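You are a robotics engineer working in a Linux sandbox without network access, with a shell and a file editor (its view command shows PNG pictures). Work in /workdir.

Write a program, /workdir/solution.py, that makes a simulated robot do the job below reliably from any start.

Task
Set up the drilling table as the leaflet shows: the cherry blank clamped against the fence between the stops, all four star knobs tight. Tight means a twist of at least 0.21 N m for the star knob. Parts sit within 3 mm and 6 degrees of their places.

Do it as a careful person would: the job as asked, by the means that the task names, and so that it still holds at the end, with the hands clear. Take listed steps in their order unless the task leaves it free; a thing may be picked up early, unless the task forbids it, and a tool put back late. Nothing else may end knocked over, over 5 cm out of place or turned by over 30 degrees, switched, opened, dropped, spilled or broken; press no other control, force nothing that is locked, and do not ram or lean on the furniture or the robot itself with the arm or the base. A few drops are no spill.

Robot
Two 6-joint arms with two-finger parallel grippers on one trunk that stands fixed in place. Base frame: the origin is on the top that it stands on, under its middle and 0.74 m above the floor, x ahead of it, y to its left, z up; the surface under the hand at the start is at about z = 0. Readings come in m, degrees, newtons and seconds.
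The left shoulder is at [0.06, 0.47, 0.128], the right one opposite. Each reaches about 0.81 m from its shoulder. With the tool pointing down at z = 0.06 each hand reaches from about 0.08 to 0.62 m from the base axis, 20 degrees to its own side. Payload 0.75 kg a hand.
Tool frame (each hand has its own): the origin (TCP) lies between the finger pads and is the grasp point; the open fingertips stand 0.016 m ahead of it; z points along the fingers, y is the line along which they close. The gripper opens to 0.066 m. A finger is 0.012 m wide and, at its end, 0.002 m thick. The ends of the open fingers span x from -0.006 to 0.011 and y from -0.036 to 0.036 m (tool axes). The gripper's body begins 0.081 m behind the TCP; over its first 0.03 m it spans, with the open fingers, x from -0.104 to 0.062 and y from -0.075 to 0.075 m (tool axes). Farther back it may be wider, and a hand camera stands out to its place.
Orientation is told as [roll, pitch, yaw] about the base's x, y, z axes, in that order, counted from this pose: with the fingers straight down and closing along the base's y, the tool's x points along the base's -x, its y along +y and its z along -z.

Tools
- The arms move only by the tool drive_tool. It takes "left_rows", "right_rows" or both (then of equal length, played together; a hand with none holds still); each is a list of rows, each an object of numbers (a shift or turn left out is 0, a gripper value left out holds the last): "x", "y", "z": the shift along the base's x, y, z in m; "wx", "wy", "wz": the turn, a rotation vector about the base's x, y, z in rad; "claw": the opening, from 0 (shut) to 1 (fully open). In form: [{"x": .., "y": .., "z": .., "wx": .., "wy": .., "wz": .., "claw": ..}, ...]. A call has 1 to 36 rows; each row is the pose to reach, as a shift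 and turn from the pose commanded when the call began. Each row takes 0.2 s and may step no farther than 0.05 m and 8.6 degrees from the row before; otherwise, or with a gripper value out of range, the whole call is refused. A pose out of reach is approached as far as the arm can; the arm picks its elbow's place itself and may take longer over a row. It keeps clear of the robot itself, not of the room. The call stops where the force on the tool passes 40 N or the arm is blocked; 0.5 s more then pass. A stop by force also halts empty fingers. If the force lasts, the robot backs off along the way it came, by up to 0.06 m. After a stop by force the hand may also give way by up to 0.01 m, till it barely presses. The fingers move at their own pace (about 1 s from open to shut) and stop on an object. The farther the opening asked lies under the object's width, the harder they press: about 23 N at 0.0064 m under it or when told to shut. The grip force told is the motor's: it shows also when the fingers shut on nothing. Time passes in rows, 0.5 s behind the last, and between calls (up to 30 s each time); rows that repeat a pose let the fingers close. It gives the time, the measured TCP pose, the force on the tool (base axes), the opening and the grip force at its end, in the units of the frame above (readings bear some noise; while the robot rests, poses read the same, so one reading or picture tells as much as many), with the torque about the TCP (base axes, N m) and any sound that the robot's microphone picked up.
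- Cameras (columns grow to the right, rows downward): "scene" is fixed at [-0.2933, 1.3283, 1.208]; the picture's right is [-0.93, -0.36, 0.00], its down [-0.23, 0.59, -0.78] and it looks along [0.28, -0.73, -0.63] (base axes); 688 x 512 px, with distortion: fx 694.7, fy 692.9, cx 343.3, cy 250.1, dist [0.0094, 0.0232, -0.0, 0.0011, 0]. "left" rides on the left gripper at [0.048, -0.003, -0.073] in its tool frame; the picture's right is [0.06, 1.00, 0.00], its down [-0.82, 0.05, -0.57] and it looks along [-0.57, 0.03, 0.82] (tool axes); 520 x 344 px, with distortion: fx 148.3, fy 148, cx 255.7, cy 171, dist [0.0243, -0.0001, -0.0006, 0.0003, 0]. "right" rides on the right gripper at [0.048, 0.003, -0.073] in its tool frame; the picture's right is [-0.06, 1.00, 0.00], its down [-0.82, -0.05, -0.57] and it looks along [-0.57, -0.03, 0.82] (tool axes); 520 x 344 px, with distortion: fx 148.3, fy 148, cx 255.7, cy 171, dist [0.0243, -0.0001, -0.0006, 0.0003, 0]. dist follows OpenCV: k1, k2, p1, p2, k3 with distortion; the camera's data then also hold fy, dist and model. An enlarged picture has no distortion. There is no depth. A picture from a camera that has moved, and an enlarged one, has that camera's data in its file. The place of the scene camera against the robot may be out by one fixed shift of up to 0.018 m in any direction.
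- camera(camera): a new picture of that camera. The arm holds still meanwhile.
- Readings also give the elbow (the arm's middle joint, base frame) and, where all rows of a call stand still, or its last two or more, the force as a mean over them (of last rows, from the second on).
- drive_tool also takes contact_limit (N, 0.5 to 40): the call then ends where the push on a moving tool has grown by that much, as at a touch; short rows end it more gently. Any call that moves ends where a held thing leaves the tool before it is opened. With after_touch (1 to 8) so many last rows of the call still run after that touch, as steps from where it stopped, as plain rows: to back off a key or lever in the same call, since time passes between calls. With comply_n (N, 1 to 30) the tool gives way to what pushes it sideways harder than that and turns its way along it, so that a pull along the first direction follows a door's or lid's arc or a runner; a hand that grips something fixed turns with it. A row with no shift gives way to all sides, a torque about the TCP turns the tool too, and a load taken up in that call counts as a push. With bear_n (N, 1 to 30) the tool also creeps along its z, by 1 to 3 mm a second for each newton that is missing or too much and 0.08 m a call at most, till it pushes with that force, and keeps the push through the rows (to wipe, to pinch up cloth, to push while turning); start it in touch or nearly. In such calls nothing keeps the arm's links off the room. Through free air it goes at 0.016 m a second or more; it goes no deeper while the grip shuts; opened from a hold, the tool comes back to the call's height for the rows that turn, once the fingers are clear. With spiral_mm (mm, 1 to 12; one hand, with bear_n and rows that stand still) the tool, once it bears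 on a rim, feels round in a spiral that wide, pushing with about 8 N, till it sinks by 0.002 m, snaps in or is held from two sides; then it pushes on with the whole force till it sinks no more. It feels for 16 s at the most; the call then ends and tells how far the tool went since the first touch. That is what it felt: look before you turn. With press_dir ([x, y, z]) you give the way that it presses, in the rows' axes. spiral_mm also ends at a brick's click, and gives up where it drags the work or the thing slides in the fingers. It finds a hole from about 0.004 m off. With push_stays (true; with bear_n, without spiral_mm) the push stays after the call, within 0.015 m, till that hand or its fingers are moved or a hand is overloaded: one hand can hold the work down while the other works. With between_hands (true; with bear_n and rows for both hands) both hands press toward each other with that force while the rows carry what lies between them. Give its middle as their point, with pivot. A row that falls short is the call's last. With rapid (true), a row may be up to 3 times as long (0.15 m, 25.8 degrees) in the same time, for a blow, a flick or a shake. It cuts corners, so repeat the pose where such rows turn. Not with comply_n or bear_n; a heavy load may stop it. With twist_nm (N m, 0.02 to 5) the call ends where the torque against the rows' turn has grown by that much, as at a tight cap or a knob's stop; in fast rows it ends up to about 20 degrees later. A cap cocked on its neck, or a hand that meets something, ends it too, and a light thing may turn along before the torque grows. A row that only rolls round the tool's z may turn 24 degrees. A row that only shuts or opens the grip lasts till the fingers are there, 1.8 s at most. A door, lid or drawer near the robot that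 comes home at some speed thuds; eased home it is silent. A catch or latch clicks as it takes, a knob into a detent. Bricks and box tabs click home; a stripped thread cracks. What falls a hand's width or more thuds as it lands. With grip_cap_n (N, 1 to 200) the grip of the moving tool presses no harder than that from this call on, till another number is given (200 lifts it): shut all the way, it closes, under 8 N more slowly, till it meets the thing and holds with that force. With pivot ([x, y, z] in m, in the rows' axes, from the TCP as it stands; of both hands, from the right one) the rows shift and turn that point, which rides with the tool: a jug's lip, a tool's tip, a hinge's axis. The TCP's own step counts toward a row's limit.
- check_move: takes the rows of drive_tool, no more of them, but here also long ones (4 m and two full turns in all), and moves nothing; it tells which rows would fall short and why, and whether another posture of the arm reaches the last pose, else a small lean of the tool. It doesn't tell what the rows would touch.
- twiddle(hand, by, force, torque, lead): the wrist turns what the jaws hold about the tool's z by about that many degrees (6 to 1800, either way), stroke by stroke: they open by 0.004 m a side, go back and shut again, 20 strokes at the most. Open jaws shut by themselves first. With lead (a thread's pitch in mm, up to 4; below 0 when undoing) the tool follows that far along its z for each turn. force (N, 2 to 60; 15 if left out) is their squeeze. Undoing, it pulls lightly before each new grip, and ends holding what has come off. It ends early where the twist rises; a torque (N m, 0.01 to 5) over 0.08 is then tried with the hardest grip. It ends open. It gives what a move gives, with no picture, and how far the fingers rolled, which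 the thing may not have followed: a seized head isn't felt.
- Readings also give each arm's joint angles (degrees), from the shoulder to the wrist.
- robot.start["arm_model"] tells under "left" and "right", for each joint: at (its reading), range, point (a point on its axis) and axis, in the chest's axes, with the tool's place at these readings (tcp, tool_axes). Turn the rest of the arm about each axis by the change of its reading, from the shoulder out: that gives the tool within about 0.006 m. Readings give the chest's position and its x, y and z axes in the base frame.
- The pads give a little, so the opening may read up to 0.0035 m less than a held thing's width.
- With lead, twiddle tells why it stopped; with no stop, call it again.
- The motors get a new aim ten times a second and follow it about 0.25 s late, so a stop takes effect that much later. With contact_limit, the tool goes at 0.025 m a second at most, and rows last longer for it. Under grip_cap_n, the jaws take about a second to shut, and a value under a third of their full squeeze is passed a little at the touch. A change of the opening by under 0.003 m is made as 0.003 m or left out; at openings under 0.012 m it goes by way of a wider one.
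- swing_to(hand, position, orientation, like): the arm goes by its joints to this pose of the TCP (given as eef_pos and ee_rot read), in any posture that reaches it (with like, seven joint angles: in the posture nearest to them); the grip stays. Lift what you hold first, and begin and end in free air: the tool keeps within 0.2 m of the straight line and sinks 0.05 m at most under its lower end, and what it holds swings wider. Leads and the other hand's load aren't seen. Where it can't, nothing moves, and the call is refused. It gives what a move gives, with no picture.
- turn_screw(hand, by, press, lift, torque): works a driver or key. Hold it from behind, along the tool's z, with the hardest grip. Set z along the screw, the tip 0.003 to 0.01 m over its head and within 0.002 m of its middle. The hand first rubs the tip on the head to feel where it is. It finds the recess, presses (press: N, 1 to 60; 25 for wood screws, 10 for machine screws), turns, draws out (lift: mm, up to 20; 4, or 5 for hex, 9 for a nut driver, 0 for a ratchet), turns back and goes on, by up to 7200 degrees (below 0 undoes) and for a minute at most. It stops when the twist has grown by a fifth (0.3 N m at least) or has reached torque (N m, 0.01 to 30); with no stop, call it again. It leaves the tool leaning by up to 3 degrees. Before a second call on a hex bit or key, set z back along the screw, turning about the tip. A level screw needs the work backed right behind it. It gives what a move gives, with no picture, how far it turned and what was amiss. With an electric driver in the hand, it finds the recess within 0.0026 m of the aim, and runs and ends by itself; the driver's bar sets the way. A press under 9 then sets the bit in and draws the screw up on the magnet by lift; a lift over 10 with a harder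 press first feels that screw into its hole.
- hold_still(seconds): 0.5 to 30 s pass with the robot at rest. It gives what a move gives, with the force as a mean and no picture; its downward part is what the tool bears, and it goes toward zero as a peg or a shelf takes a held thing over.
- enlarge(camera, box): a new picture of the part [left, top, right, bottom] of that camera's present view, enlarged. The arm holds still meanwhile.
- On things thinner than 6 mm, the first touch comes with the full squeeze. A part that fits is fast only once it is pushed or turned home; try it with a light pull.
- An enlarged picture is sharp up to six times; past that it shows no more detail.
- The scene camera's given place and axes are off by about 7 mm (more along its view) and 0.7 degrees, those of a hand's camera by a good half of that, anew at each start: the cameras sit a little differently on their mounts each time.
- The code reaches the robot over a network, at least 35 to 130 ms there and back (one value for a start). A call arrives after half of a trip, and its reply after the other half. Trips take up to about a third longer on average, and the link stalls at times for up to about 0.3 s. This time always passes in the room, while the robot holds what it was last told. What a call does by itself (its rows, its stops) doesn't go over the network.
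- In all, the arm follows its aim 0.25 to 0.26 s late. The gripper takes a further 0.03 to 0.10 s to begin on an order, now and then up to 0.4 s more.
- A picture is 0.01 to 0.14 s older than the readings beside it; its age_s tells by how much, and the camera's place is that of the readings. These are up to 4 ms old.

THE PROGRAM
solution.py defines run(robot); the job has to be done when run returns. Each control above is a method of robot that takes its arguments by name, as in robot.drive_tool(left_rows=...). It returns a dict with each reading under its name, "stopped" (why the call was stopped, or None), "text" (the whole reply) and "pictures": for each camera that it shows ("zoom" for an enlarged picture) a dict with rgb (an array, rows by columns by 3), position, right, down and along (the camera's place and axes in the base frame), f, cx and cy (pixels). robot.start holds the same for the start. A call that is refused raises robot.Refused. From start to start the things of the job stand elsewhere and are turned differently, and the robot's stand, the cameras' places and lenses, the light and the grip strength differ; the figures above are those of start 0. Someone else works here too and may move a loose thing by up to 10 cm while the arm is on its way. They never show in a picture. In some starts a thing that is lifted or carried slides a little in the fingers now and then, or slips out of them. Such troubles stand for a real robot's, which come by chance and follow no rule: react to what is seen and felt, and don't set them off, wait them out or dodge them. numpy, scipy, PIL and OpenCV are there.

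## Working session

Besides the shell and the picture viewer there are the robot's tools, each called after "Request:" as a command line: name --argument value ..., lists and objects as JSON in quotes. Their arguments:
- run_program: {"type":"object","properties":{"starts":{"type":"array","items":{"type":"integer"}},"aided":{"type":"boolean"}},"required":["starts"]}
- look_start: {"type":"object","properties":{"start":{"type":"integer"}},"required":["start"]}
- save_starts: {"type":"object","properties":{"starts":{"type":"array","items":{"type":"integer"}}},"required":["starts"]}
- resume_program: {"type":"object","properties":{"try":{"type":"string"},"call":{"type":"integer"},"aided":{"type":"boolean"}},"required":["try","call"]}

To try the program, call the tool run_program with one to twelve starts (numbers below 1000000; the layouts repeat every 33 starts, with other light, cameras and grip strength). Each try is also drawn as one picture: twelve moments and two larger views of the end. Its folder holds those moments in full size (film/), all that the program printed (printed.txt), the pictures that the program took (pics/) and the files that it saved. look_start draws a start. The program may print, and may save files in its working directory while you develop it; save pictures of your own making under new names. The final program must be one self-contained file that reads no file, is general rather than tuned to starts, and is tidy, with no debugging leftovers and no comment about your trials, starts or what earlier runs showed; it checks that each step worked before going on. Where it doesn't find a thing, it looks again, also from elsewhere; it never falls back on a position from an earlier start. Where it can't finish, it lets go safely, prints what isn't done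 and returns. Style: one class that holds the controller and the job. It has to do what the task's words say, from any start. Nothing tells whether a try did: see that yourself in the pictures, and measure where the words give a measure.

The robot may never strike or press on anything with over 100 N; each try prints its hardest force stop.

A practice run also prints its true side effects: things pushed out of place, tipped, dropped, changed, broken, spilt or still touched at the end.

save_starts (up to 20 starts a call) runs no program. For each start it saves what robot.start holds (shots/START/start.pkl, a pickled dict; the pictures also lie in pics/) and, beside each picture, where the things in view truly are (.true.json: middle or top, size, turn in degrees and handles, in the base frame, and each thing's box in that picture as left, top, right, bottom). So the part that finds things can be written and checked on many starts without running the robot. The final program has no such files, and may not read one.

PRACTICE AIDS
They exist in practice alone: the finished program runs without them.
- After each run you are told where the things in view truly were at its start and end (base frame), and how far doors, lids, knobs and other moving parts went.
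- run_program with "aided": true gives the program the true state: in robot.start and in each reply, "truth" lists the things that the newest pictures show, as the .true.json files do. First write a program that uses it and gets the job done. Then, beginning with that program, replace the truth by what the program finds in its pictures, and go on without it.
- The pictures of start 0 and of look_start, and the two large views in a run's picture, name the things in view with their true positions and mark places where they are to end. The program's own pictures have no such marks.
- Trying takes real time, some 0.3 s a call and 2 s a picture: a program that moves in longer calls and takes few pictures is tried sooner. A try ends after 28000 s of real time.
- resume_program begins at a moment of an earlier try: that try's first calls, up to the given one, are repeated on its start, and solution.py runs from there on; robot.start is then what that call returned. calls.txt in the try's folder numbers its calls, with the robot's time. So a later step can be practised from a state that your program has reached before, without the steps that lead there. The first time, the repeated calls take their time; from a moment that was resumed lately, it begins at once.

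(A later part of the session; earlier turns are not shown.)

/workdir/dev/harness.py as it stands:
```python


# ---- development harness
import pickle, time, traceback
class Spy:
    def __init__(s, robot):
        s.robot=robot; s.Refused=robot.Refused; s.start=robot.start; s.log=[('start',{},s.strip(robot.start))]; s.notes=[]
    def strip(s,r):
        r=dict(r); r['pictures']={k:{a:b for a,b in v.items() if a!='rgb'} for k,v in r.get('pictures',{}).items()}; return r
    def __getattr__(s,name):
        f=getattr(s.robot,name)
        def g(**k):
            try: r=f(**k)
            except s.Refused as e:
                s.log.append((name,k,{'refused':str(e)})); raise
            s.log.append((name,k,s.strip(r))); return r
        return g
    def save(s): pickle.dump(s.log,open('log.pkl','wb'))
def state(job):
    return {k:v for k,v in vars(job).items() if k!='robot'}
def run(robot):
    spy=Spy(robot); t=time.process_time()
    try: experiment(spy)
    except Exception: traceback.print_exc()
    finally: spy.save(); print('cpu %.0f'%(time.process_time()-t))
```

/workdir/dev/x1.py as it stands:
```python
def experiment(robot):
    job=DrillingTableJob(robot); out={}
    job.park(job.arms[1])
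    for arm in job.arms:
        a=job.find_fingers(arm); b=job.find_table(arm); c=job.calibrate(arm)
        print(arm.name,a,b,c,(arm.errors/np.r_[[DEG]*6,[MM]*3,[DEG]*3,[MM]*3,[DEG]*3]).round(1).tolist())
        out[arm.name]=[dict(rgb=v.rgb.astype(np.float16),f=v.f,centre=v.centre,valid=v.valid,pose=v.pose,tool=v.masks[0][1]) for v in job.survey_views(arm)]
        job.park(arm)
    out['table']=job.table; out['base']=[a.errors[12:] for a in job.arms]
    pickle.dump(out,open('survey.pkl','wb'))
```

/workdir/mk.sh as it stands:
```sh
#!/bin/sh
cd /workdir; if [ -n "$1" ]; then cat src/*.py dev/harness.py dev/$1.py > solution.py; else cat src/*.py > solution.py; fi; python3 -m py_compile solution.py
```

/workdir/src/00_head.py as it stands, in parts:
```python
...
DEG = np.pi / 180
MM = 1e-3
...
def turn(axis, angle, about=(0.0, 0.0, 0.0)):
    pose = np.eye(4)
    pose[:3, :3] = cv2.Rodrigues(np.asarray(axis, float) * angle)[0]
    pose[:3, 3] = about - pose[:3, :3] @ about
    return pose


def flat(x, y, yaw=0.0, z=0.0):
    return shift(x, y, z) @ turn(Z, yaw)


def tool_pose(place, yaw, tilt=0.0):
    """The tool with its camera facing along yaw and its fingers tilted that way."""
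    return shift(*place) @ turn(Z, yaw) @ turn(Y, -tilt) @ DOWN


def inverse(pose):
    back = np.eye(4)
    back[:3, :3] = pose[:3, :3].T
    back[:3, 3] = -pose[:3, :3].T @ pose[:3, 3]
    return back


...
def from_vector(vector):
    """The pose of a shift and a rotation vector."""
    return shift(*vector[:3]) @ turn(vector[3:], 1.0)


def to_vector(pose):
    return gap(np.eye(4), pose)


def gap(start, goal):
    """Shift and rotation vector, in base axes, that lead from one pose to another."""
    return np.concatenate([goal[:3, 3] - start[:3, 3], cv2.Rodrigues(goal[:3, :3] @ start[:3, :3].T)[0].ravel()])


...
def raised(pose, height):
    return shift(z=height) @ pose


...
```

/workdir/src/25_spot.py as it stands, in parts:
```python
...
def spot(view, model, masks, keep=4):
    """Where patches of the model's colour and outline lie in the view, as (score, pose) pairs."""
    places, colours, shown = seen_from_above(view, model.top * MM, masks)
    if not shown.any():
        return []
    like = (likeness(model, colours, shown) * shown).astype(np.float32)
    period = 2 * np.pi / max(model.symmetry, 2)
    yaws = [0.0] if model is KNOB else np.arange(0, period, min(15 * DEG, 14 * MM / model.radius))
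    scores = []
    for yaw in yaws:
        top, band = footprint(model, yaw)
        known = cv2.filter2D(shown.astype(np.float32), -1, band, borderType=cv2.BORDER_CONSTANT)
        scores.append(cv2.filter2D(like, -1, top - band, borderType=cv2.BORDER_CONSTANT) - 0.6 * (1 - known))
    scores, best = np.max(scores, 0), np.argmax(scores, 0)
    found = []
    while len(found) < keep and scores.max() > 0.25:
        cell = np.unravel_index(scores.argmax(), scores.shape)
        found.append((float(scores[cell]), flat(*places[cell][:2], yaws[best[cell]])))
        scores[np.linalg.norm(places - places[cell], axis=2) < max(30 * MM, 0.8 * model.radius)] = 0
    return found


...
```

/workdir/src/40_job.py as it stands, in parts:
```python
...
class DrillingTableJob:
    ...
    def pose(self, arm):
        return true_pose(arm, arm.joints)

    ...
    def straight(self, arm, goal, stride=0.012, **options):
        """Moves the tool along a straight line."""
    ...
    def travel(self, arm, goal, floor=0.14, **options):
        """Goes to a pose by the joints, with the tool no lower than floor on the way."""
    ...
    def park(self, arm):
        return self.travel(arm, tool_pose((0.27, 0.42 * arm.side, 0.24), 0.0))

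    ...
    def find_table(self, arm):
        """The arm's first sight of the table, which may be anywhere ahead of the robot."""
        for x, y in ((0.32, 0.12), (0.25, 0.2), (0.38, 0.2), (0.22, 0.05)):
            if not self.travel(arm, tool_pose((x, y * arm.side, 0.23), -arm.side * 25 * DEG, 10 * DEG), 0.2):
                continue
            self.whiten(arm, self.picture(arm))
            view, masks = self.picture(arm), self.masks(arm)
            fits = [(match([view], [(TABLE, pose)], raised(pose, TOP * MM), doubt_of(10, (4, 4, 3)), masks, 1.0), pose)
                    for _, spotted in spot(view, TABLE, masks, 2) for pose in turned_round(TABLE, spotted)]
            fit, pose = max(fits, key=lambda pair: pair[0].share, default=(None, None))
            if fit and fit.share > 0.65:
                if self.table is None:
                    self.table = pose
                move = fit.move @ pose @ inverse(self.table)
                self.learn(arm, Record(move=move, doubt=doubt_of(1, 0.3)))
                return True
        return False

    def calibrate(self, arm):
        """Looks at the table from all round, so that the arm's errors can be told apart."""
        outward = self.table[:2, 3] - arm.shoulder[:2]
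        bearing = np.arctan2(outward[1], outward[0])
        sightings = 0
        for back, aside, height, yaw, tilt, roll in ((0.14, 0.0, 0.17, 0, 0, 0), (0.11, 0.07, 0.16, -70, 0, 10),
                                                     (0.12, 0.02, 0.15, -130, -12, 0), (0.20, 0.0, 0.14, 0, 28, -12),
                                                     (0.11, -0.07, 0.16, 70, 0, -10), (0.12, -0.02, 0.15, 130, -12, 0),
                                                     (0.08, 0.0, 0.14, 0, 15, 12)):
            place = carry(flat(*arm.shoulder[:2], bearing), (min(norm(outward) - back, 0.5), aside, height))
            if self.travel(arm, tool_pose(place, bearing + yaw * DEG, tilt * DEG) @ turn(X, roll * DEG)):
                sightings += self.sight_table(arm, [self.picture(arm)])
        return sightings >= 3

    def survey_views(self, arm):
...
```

View /workdir/v/m1.png

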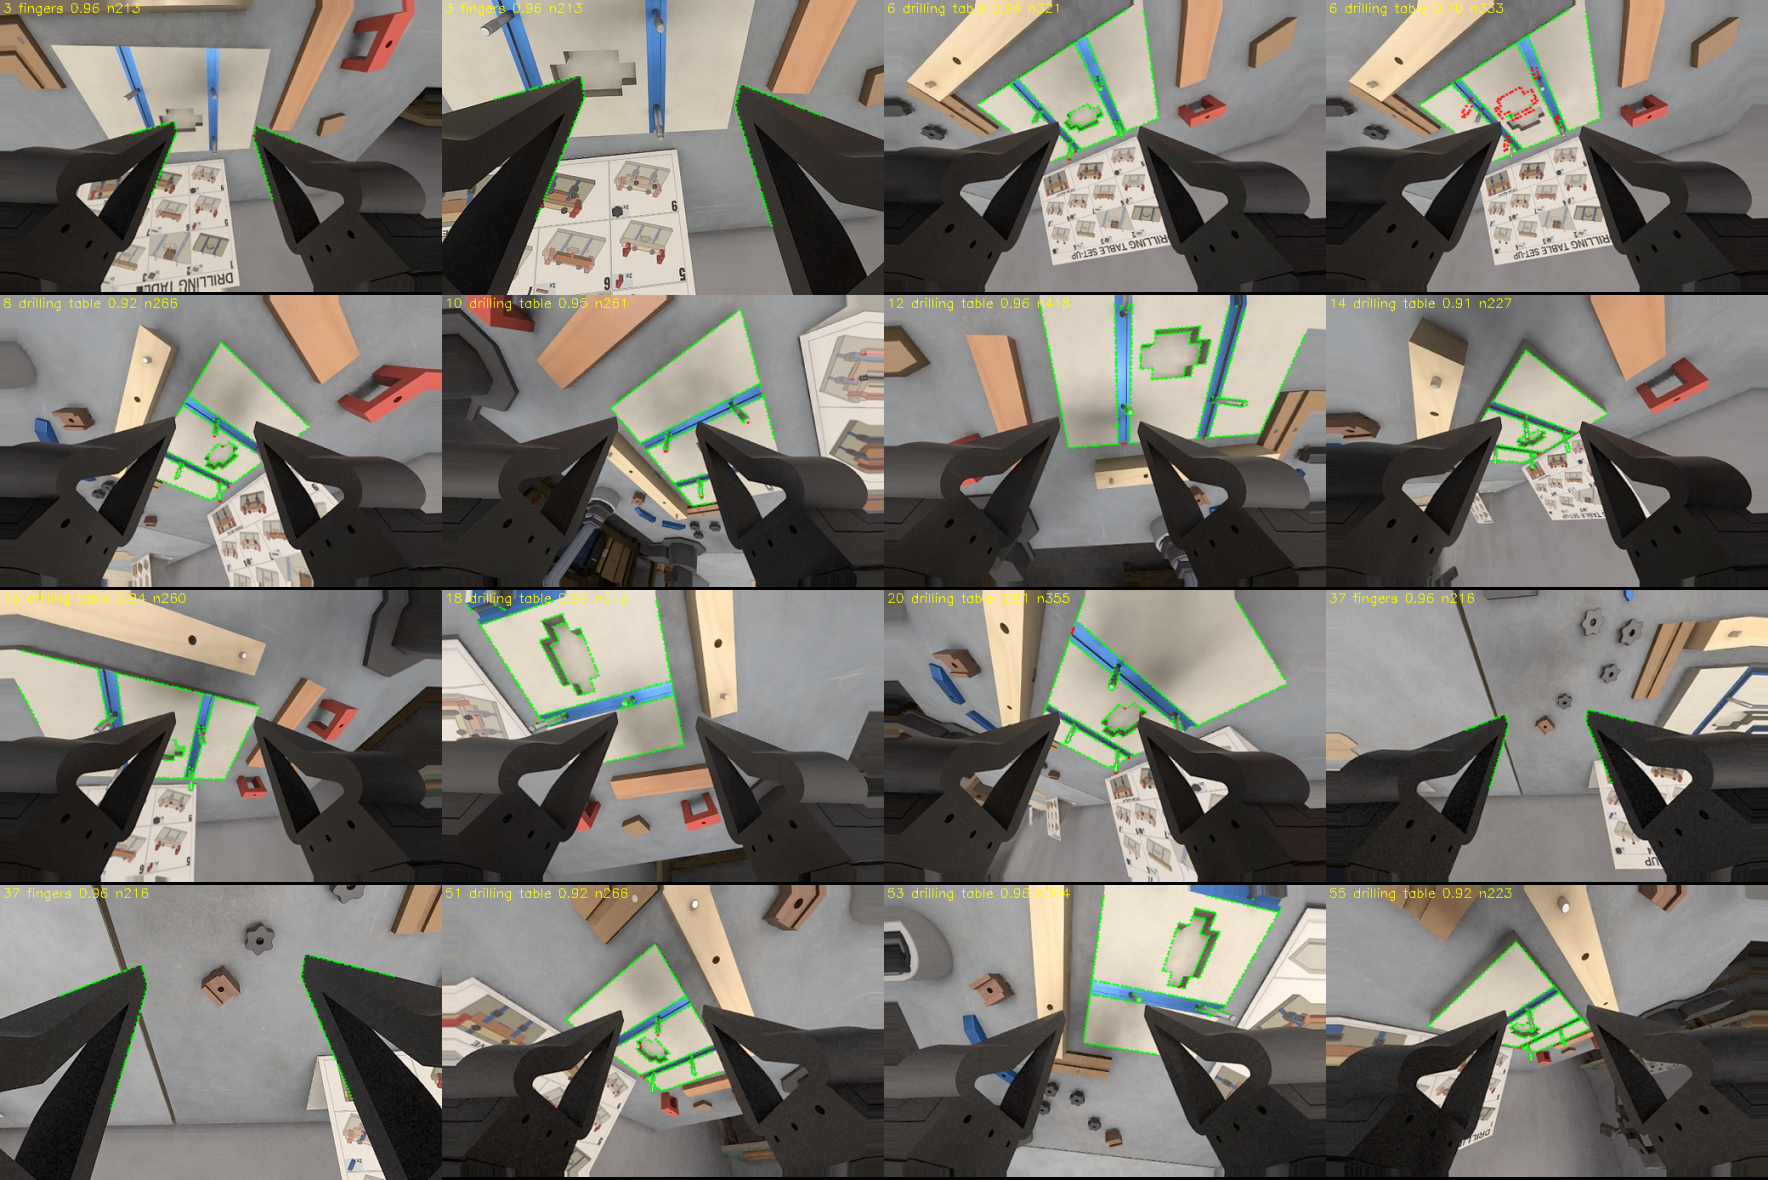

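```bash
cd /workdir; python3 - <<'EOF'
s=open('src/25_spot.py').read()
s=s.replace("""        top, band = footprint(model, yaw)
        known = cv2.filter2D(shown.astype(np.float32), -1, band, borderType=cv2.BORDER_CONSTANT)
        scores.append(cv2.filter2D(like, -1, top - band, borderType=cv2.BORDER_CONSTANT) - 0.6 * (1 - known))
""","""        on_top, top_shown, on_band, band_shown = (
            cv2.filter2D(layer, -1, cells, borderType=cv2.BORDER_CONSTANT)
            for cells in footprint(model, yaw) for layer in (like, shown.astype(np.float32)))
        scores.append((on_top / np.maximum(top_shown, 0.4) - on_band / np.maximum(band_shown, 0.4))
                      * np.minimum(top_shown, band_shown).clip(0) ** 0.5)
""")
open('src/25_spot.py','w').write(s)
s=open('src/40_job.py').read()
s=s.replace("((0.32, 0.12), (0.25, 0.2), (0.38, 0.2), (0.22, 0.05))","((0.33, 0.06), (0.25, 0.02), (0.38, 0.16), (0.25, 0.2))").replace("-arm.side * 25 * DEG, 10 * DEG), 0.2)","0.0, 10 * DEG), 0.2)")
s=s.replace("""        return sightings >= 3
""","""        if arm is self.arms[0]:
            drift = flat(*arm.errors[12:14], arm.errors[17])
            self.table = inverse(drift) @ self.table
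            arm.errors[12:] = to_vector(inverse(drift) @ from_vector(arm.errors[12:]))
        return sightings >= 3
""")
open('src/40_job.py','w').write(s)
s=open('dev/x1.py').read()
s+='''    rec=[]
    for arm in job.arms:
        for x,y,tilt in ((0.35,0.13,0),(0.42,0.06,0),(0.465,0.01,12)):
            b=np.arctan2(y*arm.side-arm.shoulder[1],x-arm.shoulder[0]); goal=tool_pose((x,y*arm.side,0.125),b,tilt*DEG); loc=turn(Z,-b)[:3,:3]
            def err(tag,g):
                e=gap(g,job.pose(arm)); rec.append((tag,x,np.r_[loc@e[:3]/MM,loc@e[3:]/DEG])); return e
            job.travel(arm,raised(goal,0.03))
            for i in range(5): job.straight(arm,goal); err('A%d'%i,goal)
            job.straight(arm,raised(goal,-0.005)); err('down',raised(goal,-0.005))
            job.straight(arm,raised(goal,-0.010)); err('down',raised(goal,-0.010))
            for i in range(3):
                job.straight(arm,raised(goal,0.015)); err('up',raised(goal,0.015)); job.straight(arm,goal,0.002); err('slow',goal)
        job.park(arm)
    pickle.dump(rec,open('rec.pkl','wb'))
'''
open('dev/x1.py','w').write(s.replace("print(arm.name,a,b,c,","print(arm.name,a,b,c) or (") )
EOF
./mk.sh x1
```

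```text
(no output)
```

Request:
run_program --starts '[1,3,5,7,12,13,17,22,31]' --aided true

```text
start 1: the program ran to its end; ended at 237 s after 147 calls; force stops 0; side effects: none; picture: runs/012_start1/film.png
truly, at the start (base frame, m): drilling table middle [0.395, 0.06, 0.044], turned -90.0 degrees; backer insert middle [0.471, 0.479, 0.009], turned -173.0 degrees; maple fence middle [0.219, 0.014, 0.029], turned 87.0 degrees; cherry rail blank middle [0.392, 0.282, 0.01], turned -5.0 degrees; stop block middle [0.058, 0.266, 0.029], turned -43.0 degrees; walnut riser middle [0.166, -0.265, 0.015], turned 69.0 degrees; hold-down arm middle [0.382, -0.373, 0.008], turned 173.0 degrees; stop block middle [0.355, 0.536, 0.029], turned 101.0 degrees; walnut riser middle [0.477, -0.192, 0.015], turned -73.0 degrees; hold-down arm middle [0.578, -0.235, 0.008], turned -154.0 degrees; star knob middle [0.244, -0.255, 0.011], turned -60.0 degrees; star knob middle [0.271, -0.41, 0.011], turned 87.0 degrees; star knob middle [0.328, -0.268, 0.011], turned -150.0 degrees; star knob middle [0.247, -0.321, 0.011], turned -19.0 degrees; drilling table leaflet middle [0.686, 0.14, 0.133], turned -95.0 degrees
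truly, at the end (base frame, m): drilling table middle [0.395, 0.06, 0.044], turned -90.0 degrees; backer insert middle [0.471, 0.479, 0.009], turned -173.0 degrees; maple fence middle [0.219, 0.014, 0.029], turned 87.0 degrees; cherry rail blank middle [0.392, 0.282, 0.01], turned -5.0 degrees; walnut riser middle [0.166, -0.265, 0.015], turned 69.0 degrees; hold-down arm middle [0.382, -0.373, 0.008], turned 173.0 degrees; stop block middle [0.355, 0.536, 0.029], turned 101.0 degrees; walnut riser middle [0.477, -0.192, 0.015], turned -73.0 degrees; hold-down arm middle [0.578, -0.235, 0.008], turned -154.0 degrees; star knob middle [0.244, -0.255, 0.011], turned -60.0 degrees; star knob middle [0.271, -0.41, 0.011], turned 87.0 degrees; star knob middle [0.328, -0.268, 0.011], turned -150.0 degrees; star knob middle [0.247, -0.321, 0.011], turned -19.0 degrees
left True True True
right True True True
cpu 6

start 3: the program ran to its end; ended at 227 s after 138 calls; force stops 0; side effects: none; picture: runs/012_start3/film.png
truly, at the start (base frame, m): drilling table middle [0.395, 0.06, 0.044], turned -90.0 degrees; backer insert middle [0.418, 0.485, 0.009], turned -37.0 degrees; maple fence middle [0.212, 0.09, 0.029], turned -87.0 degrees; cherry rail blank middle [0.4, 0.333, 0.01], turned -172.0 degrees; stop block middle [0.212, 0.376, 0.029], turned -165.0 degrees; walnut riser middle [0.481, -0.188, 0.015], turned 174.0 degrees; hold-down arm middle [0.14, -0.159, 0.008], turned 9.0 degrees; stop block middle [0.308, 0.46, 0.029], turned 109.0 degrees; walnut riser middle [0.364, -0.205, 0.017], turned -8.0 degrees; hold-down arm middle [0.386, -0.409, 0.008], turned 11.0 degrees; star knob middle [0.119, -0.253, 0.011], turned 175.0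 degrees; star knob middle [0.244, -0.367, 0.011], turned -86.0 degrees; star knob middle [0.389, -0.31, 0.011], turned -42.0 degrees; star knob middle [0.311, -0.282, 0.011], turned -5.0 degrees; drilling table leaflet middle [0.648, 0.001, 0.133], turned -86.0 degrees
truly, at the end (base frame, m): drilling table middle [0.395, 0.06, 0.044], turned -90.0 degrees; backer insert middle [0.418, 0.485, 0.009], turned -37.0 degrees; maple fence middle [0.212, 0.09, 0.029], turned -87.0 degrees; cherry rail blank middle [0.4, 0.333, 0.01], turned -172.0 degrees; stop block middle [0.212, 0.376, 0.029], turned -165.0 degrees; walnut riser middle [0.481, -0.188, 0.015], turned 174.0 degrees; hold-down arm middle [0.14, -0.159, 0.008], turned 9.0 degrees; stop block middle [0.308, 0.46, 0.029], turned 109.0 degrees; walnut riser middle [0.364, -0.205, 0.017], turned -8.0 degrees; hold-down arm middle [0.386, -0.409, 0.008], turned 11.0 degrees; star knob middle [0.244, -0.367, 0.011], turned -86.0 degrees; star knob middle [0.389, -0.31, 0.011], turned -42.0 degrees; star knob middle [0.311, -0.282, 0.011], turned -5.0 degrees
left True True True
right True True True
cpu 6

start 5: the program ran to its end; ended at 236 s after 153 calls; force stops 0; side effects: none; picture: runs/012_start5/film.png
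truly, at the start (base frame, m): drilling table middle [0.395, 0.06, 0.044], turned -90.0 degrees; backer insert middle [0.677, 0.281, 0.009], turned -153.0 degrees; maple fence middle [0.191, 0.065, 0.029], turned 102.0 degrees; cherry rail blank middle [0.281, 0.301, 0.01], turned 3.0 degrees; stop block middle [0.371, 0.476, 0.029], turned -125.0 degrees; walnut riser middle [0.321, -0.3, 0.015], turned -151.0 degrees; hold-down arm middle [0.438, -0.176, 0.008], turned -96.0 degrees; stop block middle [0.221, 0.404, 0.029], turned 149.0 degrees; walnut riser middle [0.188, -0.181, 0.015], turned 137.0 degrees; hold-down arm middle [0.423, -0.312, 0.008], turned -55.0 degrees; star knob middle [0.23, -0.256, 0.011], turned -86.0 degrees; star knob middle [0.174, -0.31, 0.011], turned 174.0 degrees; star knob middle [0.372, -0.231, 0.011], turned -61.0 degrees; star knob middle [0.339, -0.379, 0.011], turned -4.0 degrees; drilling table leaflet middle [0.681, -0.025, 0.133], turned -80.0 degrees
truly, at the end (base frame, m): drilling table middle [0.395, 0.06, 0.044], turned -90.0 degrees; backer insert middle [0.677, 0.281, 0.009], turned -153.0 degrees; maple fence middle [0.191, 0.065, 0.029], turned 102.0 degrees; cherry rail blank middle [0.281, 0.301, 0.01], turned 3.0 degrees; walnut riser middle [0.321, -0.3, 0.015], turned -151.0 degrees; hold-down arm middle [0.438, -0.176, 0.008], turned -96.0 degrees; stop block middle [0.221, 0.404, 0.029], turned 149.0 degrees; walnut riser middle [0.188, -0.181, 0.015], turned 137.0 degrees; hold-down arm middle [0.423, -0.312, 0.008], turned -55.0 degrees; star knob middle [0.23, -0.256, 0.011], turned -86.0 degrees; star knob middle [0.174, -0.31, 0.011], turned 174.0 degrees; star knob middle [0.372, -0.231,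 0.011], turned -61.0 degrees; star knob middle [0.339, -0.379, 0.011], turned -4.0 degrees
left True True True
right True True True
cpu 8

start 7: the program ran to its end; ended at 242 s after 147 calls; force stops 0; side effects: none; picture: runs/012_start7/film.png
truly, at the start (base frame, m): drilling table middle [0.345, -0.04, 0.044], turned -90.0 degrees; backer insert middle [0.443, 0.309, 0.009], turned -105.0 degrees; maple fence middle [0.188, -0.012, 0.029], turned -94.0 degrees; cherry rail blank middle [0.255, 0.227, 0.01], turned 13.0 degrees; stop block middle [0.104, 0.028, 0.029], turned 39.0 degrees; walnut riser middle [0.047, -0.09, 0.015], turned 20.0 degrees; hold-down arm middle [0.358, -0.279, 0.008], turned -86.0 degrees; stop block middle [0.273, 0.409, 0.029], turned 64.0 degrees; walnut riser middle [0.453, -0.474, 0.015], turned 101.0 degrees; hold-down arm middle [0.372, -0.38, 0.008], turned -142.0 degrees; star knob middle [0.057, -0.319, 0.011], turned -126.0 degrees; star knob middle [0.178, -0.409, 0.011], turned -41.0 degrees; star knob middle [0.288, -0.377, 0.011], turned -35.0 degrees; star knob middle [0.171, -0.331, 0.011], turned -17.0 degrees; drilling table leaflet middle [0.615, -0.049, 0.133], turned -95.0 degrees
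truly, at the end (base frame, m): drilling table middle [0.345, -0.04, 0.044], turned -90.0 degrees; backer insert middle [0.443, 0.309, 0.009], turned -105.0 degrees; maple fence middle [0.188, -0.012, 0.029], turned -94.0 degrees; cherry rail blank middle [0.255, 0.227, 0.01], turned 13.0 degrees; stop block middle [0.104, 0.028, 0.029], turned 39.0 degrees; walnut riser middle [0.047, -0.09, 0.015], turned 20.0 degrees; hold-down arm middle [0.358, -0.279, 0.008], turned -86.0 degrees; stop block middle [0.273, 0.409, 0.029], turned 64.0 degrees; walnut riser middle [0.453, -0.474, 0.015], turned 101.0 degrees; hold-down arm middle [0.372, -0.38, 0.008], turned -142.0 degrees; star knob middle [0.057, -0.319, 0.011], turned -126.0 degrees; star knob middle [0.178, -0.409, 0.011], turned -41.0 degrees; star knob middle [0.288, -0.377, 0.011], turned -35.0 degrees; star knob middle [0.171, -0.331, 0.011], turned -17.0 degrees
left True True True
right True True True
cpu 6

start 12: the program ran to its end; ended at 242 s after 150 calls; force stops 0; side effects: none; picture: runs/012_start12/film.png
truly, at the start (base frame, m): drilling table middle [0.395, 0.06, 0.044], turned -90.0 degrees; backer insert middle [0.238, 0.422, 0.009], turned 131.0 degrees; maple fence middle [0.226, 0.073, 0.029], turned -92.0 degrees; cherry rail blank middle [0.307, 0.29, 0.01], turned 0.0 degrees; stop block middle [0.413, 0.444, 0.029], turned 114.0 degrees; walnut riser middle [0.124, -0.081, 0.015], turned 102.0 degrees; hold-down arm middle [0.612, -0.288, 0.008], turned 71.0 degrees; stop block middle [0.478, 0.338, 0.029], turned 143.0 degrees; walnut riser middle [0.12, -0.197, 0.015], turned 109.0 degrees; hold-down arm middle [0.465, -0.23, 0.008], turned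 84.0 degrees; star knob middle [0.227, -0.291, 0.011], turned 180.0 degrees; star knob middle [0.242, -0.393, 0.011], turned 29.0 degrees; star knob middle [0.37, -0.234, 0.011], turned -66.0 degrees; star knob middle [0.422, -0.383, 0.011], turned -34.0 degrees; drilling table leaflet middle [0.667, -0.008, 0.133], turned -90.0 degrees
truly, at the end (base frame, m): drilling table middle [0.395, 0.06, 0.044], turned -90.0 degrees; backer insert middle [0.238, 0.422, 0.009], turned 131.0 degrees; maple fence middle [0.226, 0.073, 0.029], turned -92.0 degrees; cherry rail blank middle [0.307, 0.29, 0.01], turned 0.0 degrees; stop block middle [0.413, 0.444, 0.029], turned 114.0 degrees; walnut riser middle [0.124, -0.081, 0.015], turned 102.0 degrees; hold-down arm middle [0.612, -0.288, 0.008], turned 71.0 degrees; stop block middle [0.478, 0.338, 0.029], turned 143.0 degrees; walnut riser middle [0.12, -0.197, 0.015], turned 109.0 degrees; hold-down arm middle [0.465, -0.23, 0.008], turned 84.0 degrees; star knob middle [0.227, -0.291, 0.011], turned 180.0 degrees; star knob middle [0.242, -0.393, 0.011], turned 29.0 degrees; star knob middle [0.37, -0.234, 0.011], turned -66.0 degrees; star knob middle [0.422, -0.383, 0.011], turned -34.0 degrees
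left True True True
right True True True
cpu 6

start 13: the program ran to its end; ended at 242 s after 151 calls; force stops 0; side effects: none; picture: runs/012_start13/film.png
truly, at the start (base frame, m): drilling table middle [0.395, -0.04, 0.044], turned -90.0 degrees; backer insert middle [0.629, 0.364, 0.009], turned -141.0 degrees; maple fence middle [0.228, -0.016, 0.029], turned -94.0 degrees; cherry rail blank middle [0.284, 0.24, 0.01], turned 171.0 degrees; stop block middle [0.5, 0.279, 0.029], turned 99.0 degrees; walnut riser middle [0.317, -0.533, 0.015], turned -118.0 degrees; hold-down arm middle [0.479, -0.396, 0.008], turned 16.0 degrees; stop block middle [0.179, 0.386, 0.029], turned -65.0 degrees; walnut riser middle [0.373, -0.303, 0.016], turned 21.0 degrees; hold-down arm middle [0.395, -0.462, 0.008], turned -149.0 degrees; star knob middle [0.232, -0.369, 0.011], turned -29.0 degrees; star knob middle [0.203, -0.475, 0.011], turned -90.0 degrees; star knob middle [0.299, -0.373, 0.011], turned -78.0 degrees; star knob middle [0.288, -0.447, 0.011], turned -31.0 degrees
truly, at the end (base frame, m): drilling table middle [0.395, -0.04, 0.044], turned -90.0 degrees; backer insert middle [0.629, 0.364, 0.009], turned -141.0 degrees; maple fence middle [0.228, -0.016, 0.029], turned -94.0 degrees; cherry rail blank middle [0.284, 0.24, 0.01], turned 171.0 degrees; stop block middle [0.5, 0.279, 0.029], turned 99.0 degrees; walnut riser middle [0.317, -0.533, 0.015], turned -118.0 degrees; hold-down arm middle [0.479, -0.396, 0.008], turned 16.0 degrees; stop block middle [0.179, 0.386, 0.029], turned -65.0 degrees; walnut riser middle [0.373, -0.303, 0.016], turned 21.0 degrees; hold-down arm middle [0.395, -0.462, 0.008], turned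 -149.0 degrees; star knob middle [0.232, -0.369, 0.011], turned -29.0 degrees; star knob middle [0.203, -0.475, 0.011], turned -90.0 degrees; star knob middle [0.299, -0.373, 0.011], turned -78.0 degrees; star knob middle [0.288, -0.447, 0.011], turned -31.0 degrees
left True True True
right True True True
cpu 5

start 17: the program ran to its end; ended at 233 s after 151 calls; force stops 0; side effects: none; picture: runs/012_start17/film.png
truly, at the start (base frame, m): drilling table middle [0.395, 0.06, 0.044], turned -90.0 degrees; backer insert middle [0.23, 0.519, 0.009], turned -35.0 degrees; maple fence middle [0.195, 0.06, 0.029], turned -88.0 degrees; cherry rail blank middle [0.281, 0.324, 0.01], turned 15.0 degrees; stop block middle [0.502, 0.335, 0.029], turned 133.0 degrees; walnut riser middle [0.421, -0.181, 0.015], turned -109.0 degrees; hold-down arm middle [0.108, -0.188, 0.008], turned -100.0 degrees; stop block middle [0.354, 0.514, 0.029], turned -164.0 degrees; walnut riser middle [0.32, -0.18, 0.022], turned -90.0 degrees; hold-down arm middle [0.41, -0.309, 0.008], turned 89.0 degrees; star knob middle [0.191, -0.3, 0.011], turned -84.0 degrees; star knob middle [0.12, -0.355, 0.011], turned 65.0 degrees; star knob middle [0.254, -0.227, 0.011], turned -67.0 degrees; star knob middle [0.229, -0.355, 0.011], turned -11.0 degrees; drilling table leaflet middle [0.69, 0.063, 0.133], turned -82.0 degrees
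truly, at the end (base frame, m): drilling table middle [0.395, 0.06, 0.044], turned -90.0 degrees; backer insert middle [0.23, 0.519, 0.009], turned -35.0 degrees; maple fence middle [0.195, 0.06, 0.029], turned -88.0 degrees; cherry rail blank middle [0.281, 0.324, 0.01], turned 15.0 degrees; stop block middle [0.502, 0.335, 0.029], turned 133.0 degrees; walnut riser middle [0.421, -0.181, 0.015], turned -109.0 degrees; hold-down arm middle [0.108, -0.188, 0.008], turned -100.0 degrees; stop block middle [0.354, 0.514, 0.029], turned -164.0 degrees; walnut riser middle [0.32, -0.18, 0.022], turned -90.0 degrees; hold-down arm middle [0.41, -0.309, 0.008], turned 89.0 degrees; star knob middle [0.191, -0.3, 0.011], turned -84.0 degrees; star knob middle [0.12, -0.355, 0.011], turned 65.0 degrees; star knob middle [0.254, -0.227, 0.011], turned -67.0 degrees; star knob middle [0.229, -0.355, 0.011], turned -11.0 degrees
left True True True
right True True True
cpu 6

start 22: the program ran to its end; ended at 222 s after 138 calls; force stops 0; side effects: none; picture: runs/012_start22/film.png
truly, at the start (base frame, m): drilling table middle [0.395, 0.06, 0.044], turned -90.0 degrees; backer insert middle [0.22, 0.378, 0.009], turned 175.0 degrees; maple fence middle [0.227, 0.052, 0.029], turned -87.0 degrees; cherry rail blank middle [0.424, 0.323, 0.01], turned -10.0 degrees; stop block middle [0.075, 0.256, 0.029], turned 86.0 degrees; walnut riser middle [0.537, -0.221, 0.015], turned 61.0 degrees; hold-down arm middle [0.428, -0.325, 0.008], turned 172.0 degrees; stop block middle [0.327, 0.46, 0.029], turned 101.0 degrees; walnut riser middle [0.1, -0.319, 0.015], turned 105.0 degrees; hold-down arm middle [0.14, -0.104, 0.008], turned 168.0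 degrees; star knob middle [0.156, -0.247, 0.011], turned -103.0 degrees; star knob middle [0.246, -0.272, 0.011], turned -85.0 degrees; star knob middle [0.311, -0.26, 0.011], turned 104.0 degrees; star knob middle [0.308, -0.355, 0.011], turned -20.0 degrees; drilling table leaflet middle [0.68, 0.129, 0.133], turned -95.0 degrees
truly, at the end (base frame, m): drilling table middle [0.395, 0.06, 0.044], turned -90.0 degrees; backer insert middle [0.22, 0.378, 0.009], turned 175.0 degrees; maple fence middle [0.227, 0.052, 0.029], turned -87.0 degrees; cherry rail blank middle [0.424, 0.323, 0.01], turned -10.0 degrees; walnut riser middle [0.537, -0.221, 0.015], turned 61.0 degrees; hold-down arm middle [0.428, -0.325, 0.008], turned 172.0 degrees; stop block middle [0.327, 0.46, 0.029], turned 101.0 degrees; walnut riser middle [0.1, -0.319, 0.015], turned 105.0 degrees; hold-down arm middle [0.14, -0.104, 0.008], turned 168.0 degrees; star knob middle [0.156, -0.247, 0.011], turned -103.0 degrees; star knob middle [0.246, -0.272, 0.011], turned -85.0 degrees; star knob middle [0.311, -0.26, 0.011], turned 104.0 degrees; star knob middle [0.308, -0.355, 0.011], turned -20.0 degrees
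left True True True
right True True True
cpu 6

start 31: the program ran to its end; ended at 219 s after 136 calls; force stops 0; side effects: none; picture: runs/012_start31/film.png
truly, at the start (base frame, m): drilling table middle [0.295, 0.06, 0.044], turned -90.0 degrees; backer insert middle [0.372, 0.52, 0.009], turned 143.0 degrees; maple fence middle [0.094, 0.039, 0.029], turned -88.0 degrees; cherry rail blank middle [0.255, 0.348, 0.01], turned 15.0 degrees; stop block middle [-0.039, 0.223, 0.029], turned 66.0 degrees; walnut riser middle [0.405, -0.153, 0.015], turned 118.0 degrees; hold-down arm middle [0.299, -0.258, 0.008], turned -145.0 degrees; stop block middle [0.494, 0.434, 0.029], turned 61.0 degrees; walnut riser middle [0.289, -0.355, 0.015], turned 86.0 degrees; hold-down arm middle [0.431, -0.298, 0.008], turned -122.0 degrees; star knob middle [0.09, -0.221, 0.011], turned -60.0 degrees; star knob middle [0.018, -0.197, 0.011], turned 63.0 degrees; star knob middle [0.203, -0.272, 0.011], turned 145.0 degrees; star knob middle [0.194, -0.344, 0.011], turned -60.0 degrees; drilling table leaflet middle [0.561, 0.133, 0.133], turned -79.0 degrees
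truly, at the end (base frame, m): drilling table middle [0.295, 0.06, 0.044], turned -90.0 degrees; backer insert middle [0.372, 0.52, 0.009], turned 143.0 degrees; maple fence middle [0.094, 0.039, 0.029], turned -88.0 degrees; cherry rail blank middle [0.255, 0.348, 0.01], turned 15.0 degrees; stop block middle [-0.039, 0.223, 0.029], turned 66.0 degrees; walnut riser middle [0.405, -0.153, 0.015], turned 118.0 degrees; hold-down arm middle [0.299, -0.258, 0.008], turned -145.0 degrees; stop block middle [0.494, 0.434, 0.029], turned 61.0 degrees; walnut riser middle [0.289, -0.355, 0.015], turned 86.0 degrees; hold-down arm middle [0.431, -0.298, 0.008], turned -122.0 degrees; star knob middle [0.09, -0.221, 0.011], turned -60.0 degrees; star knob middle [0.018, -0.197, 0.011], turned 63.0 degrees; star knob middle [0.203, -0.272, 0.011], turned 145.0 degrees; star knob middle [0.194, -0.344, 0.011], turned -60.0 degrees; drilling table leaflet middle [0.561, 0.133, 0.133], turned -79.0 degrees
left True True True
right True True True
cpu 6
```

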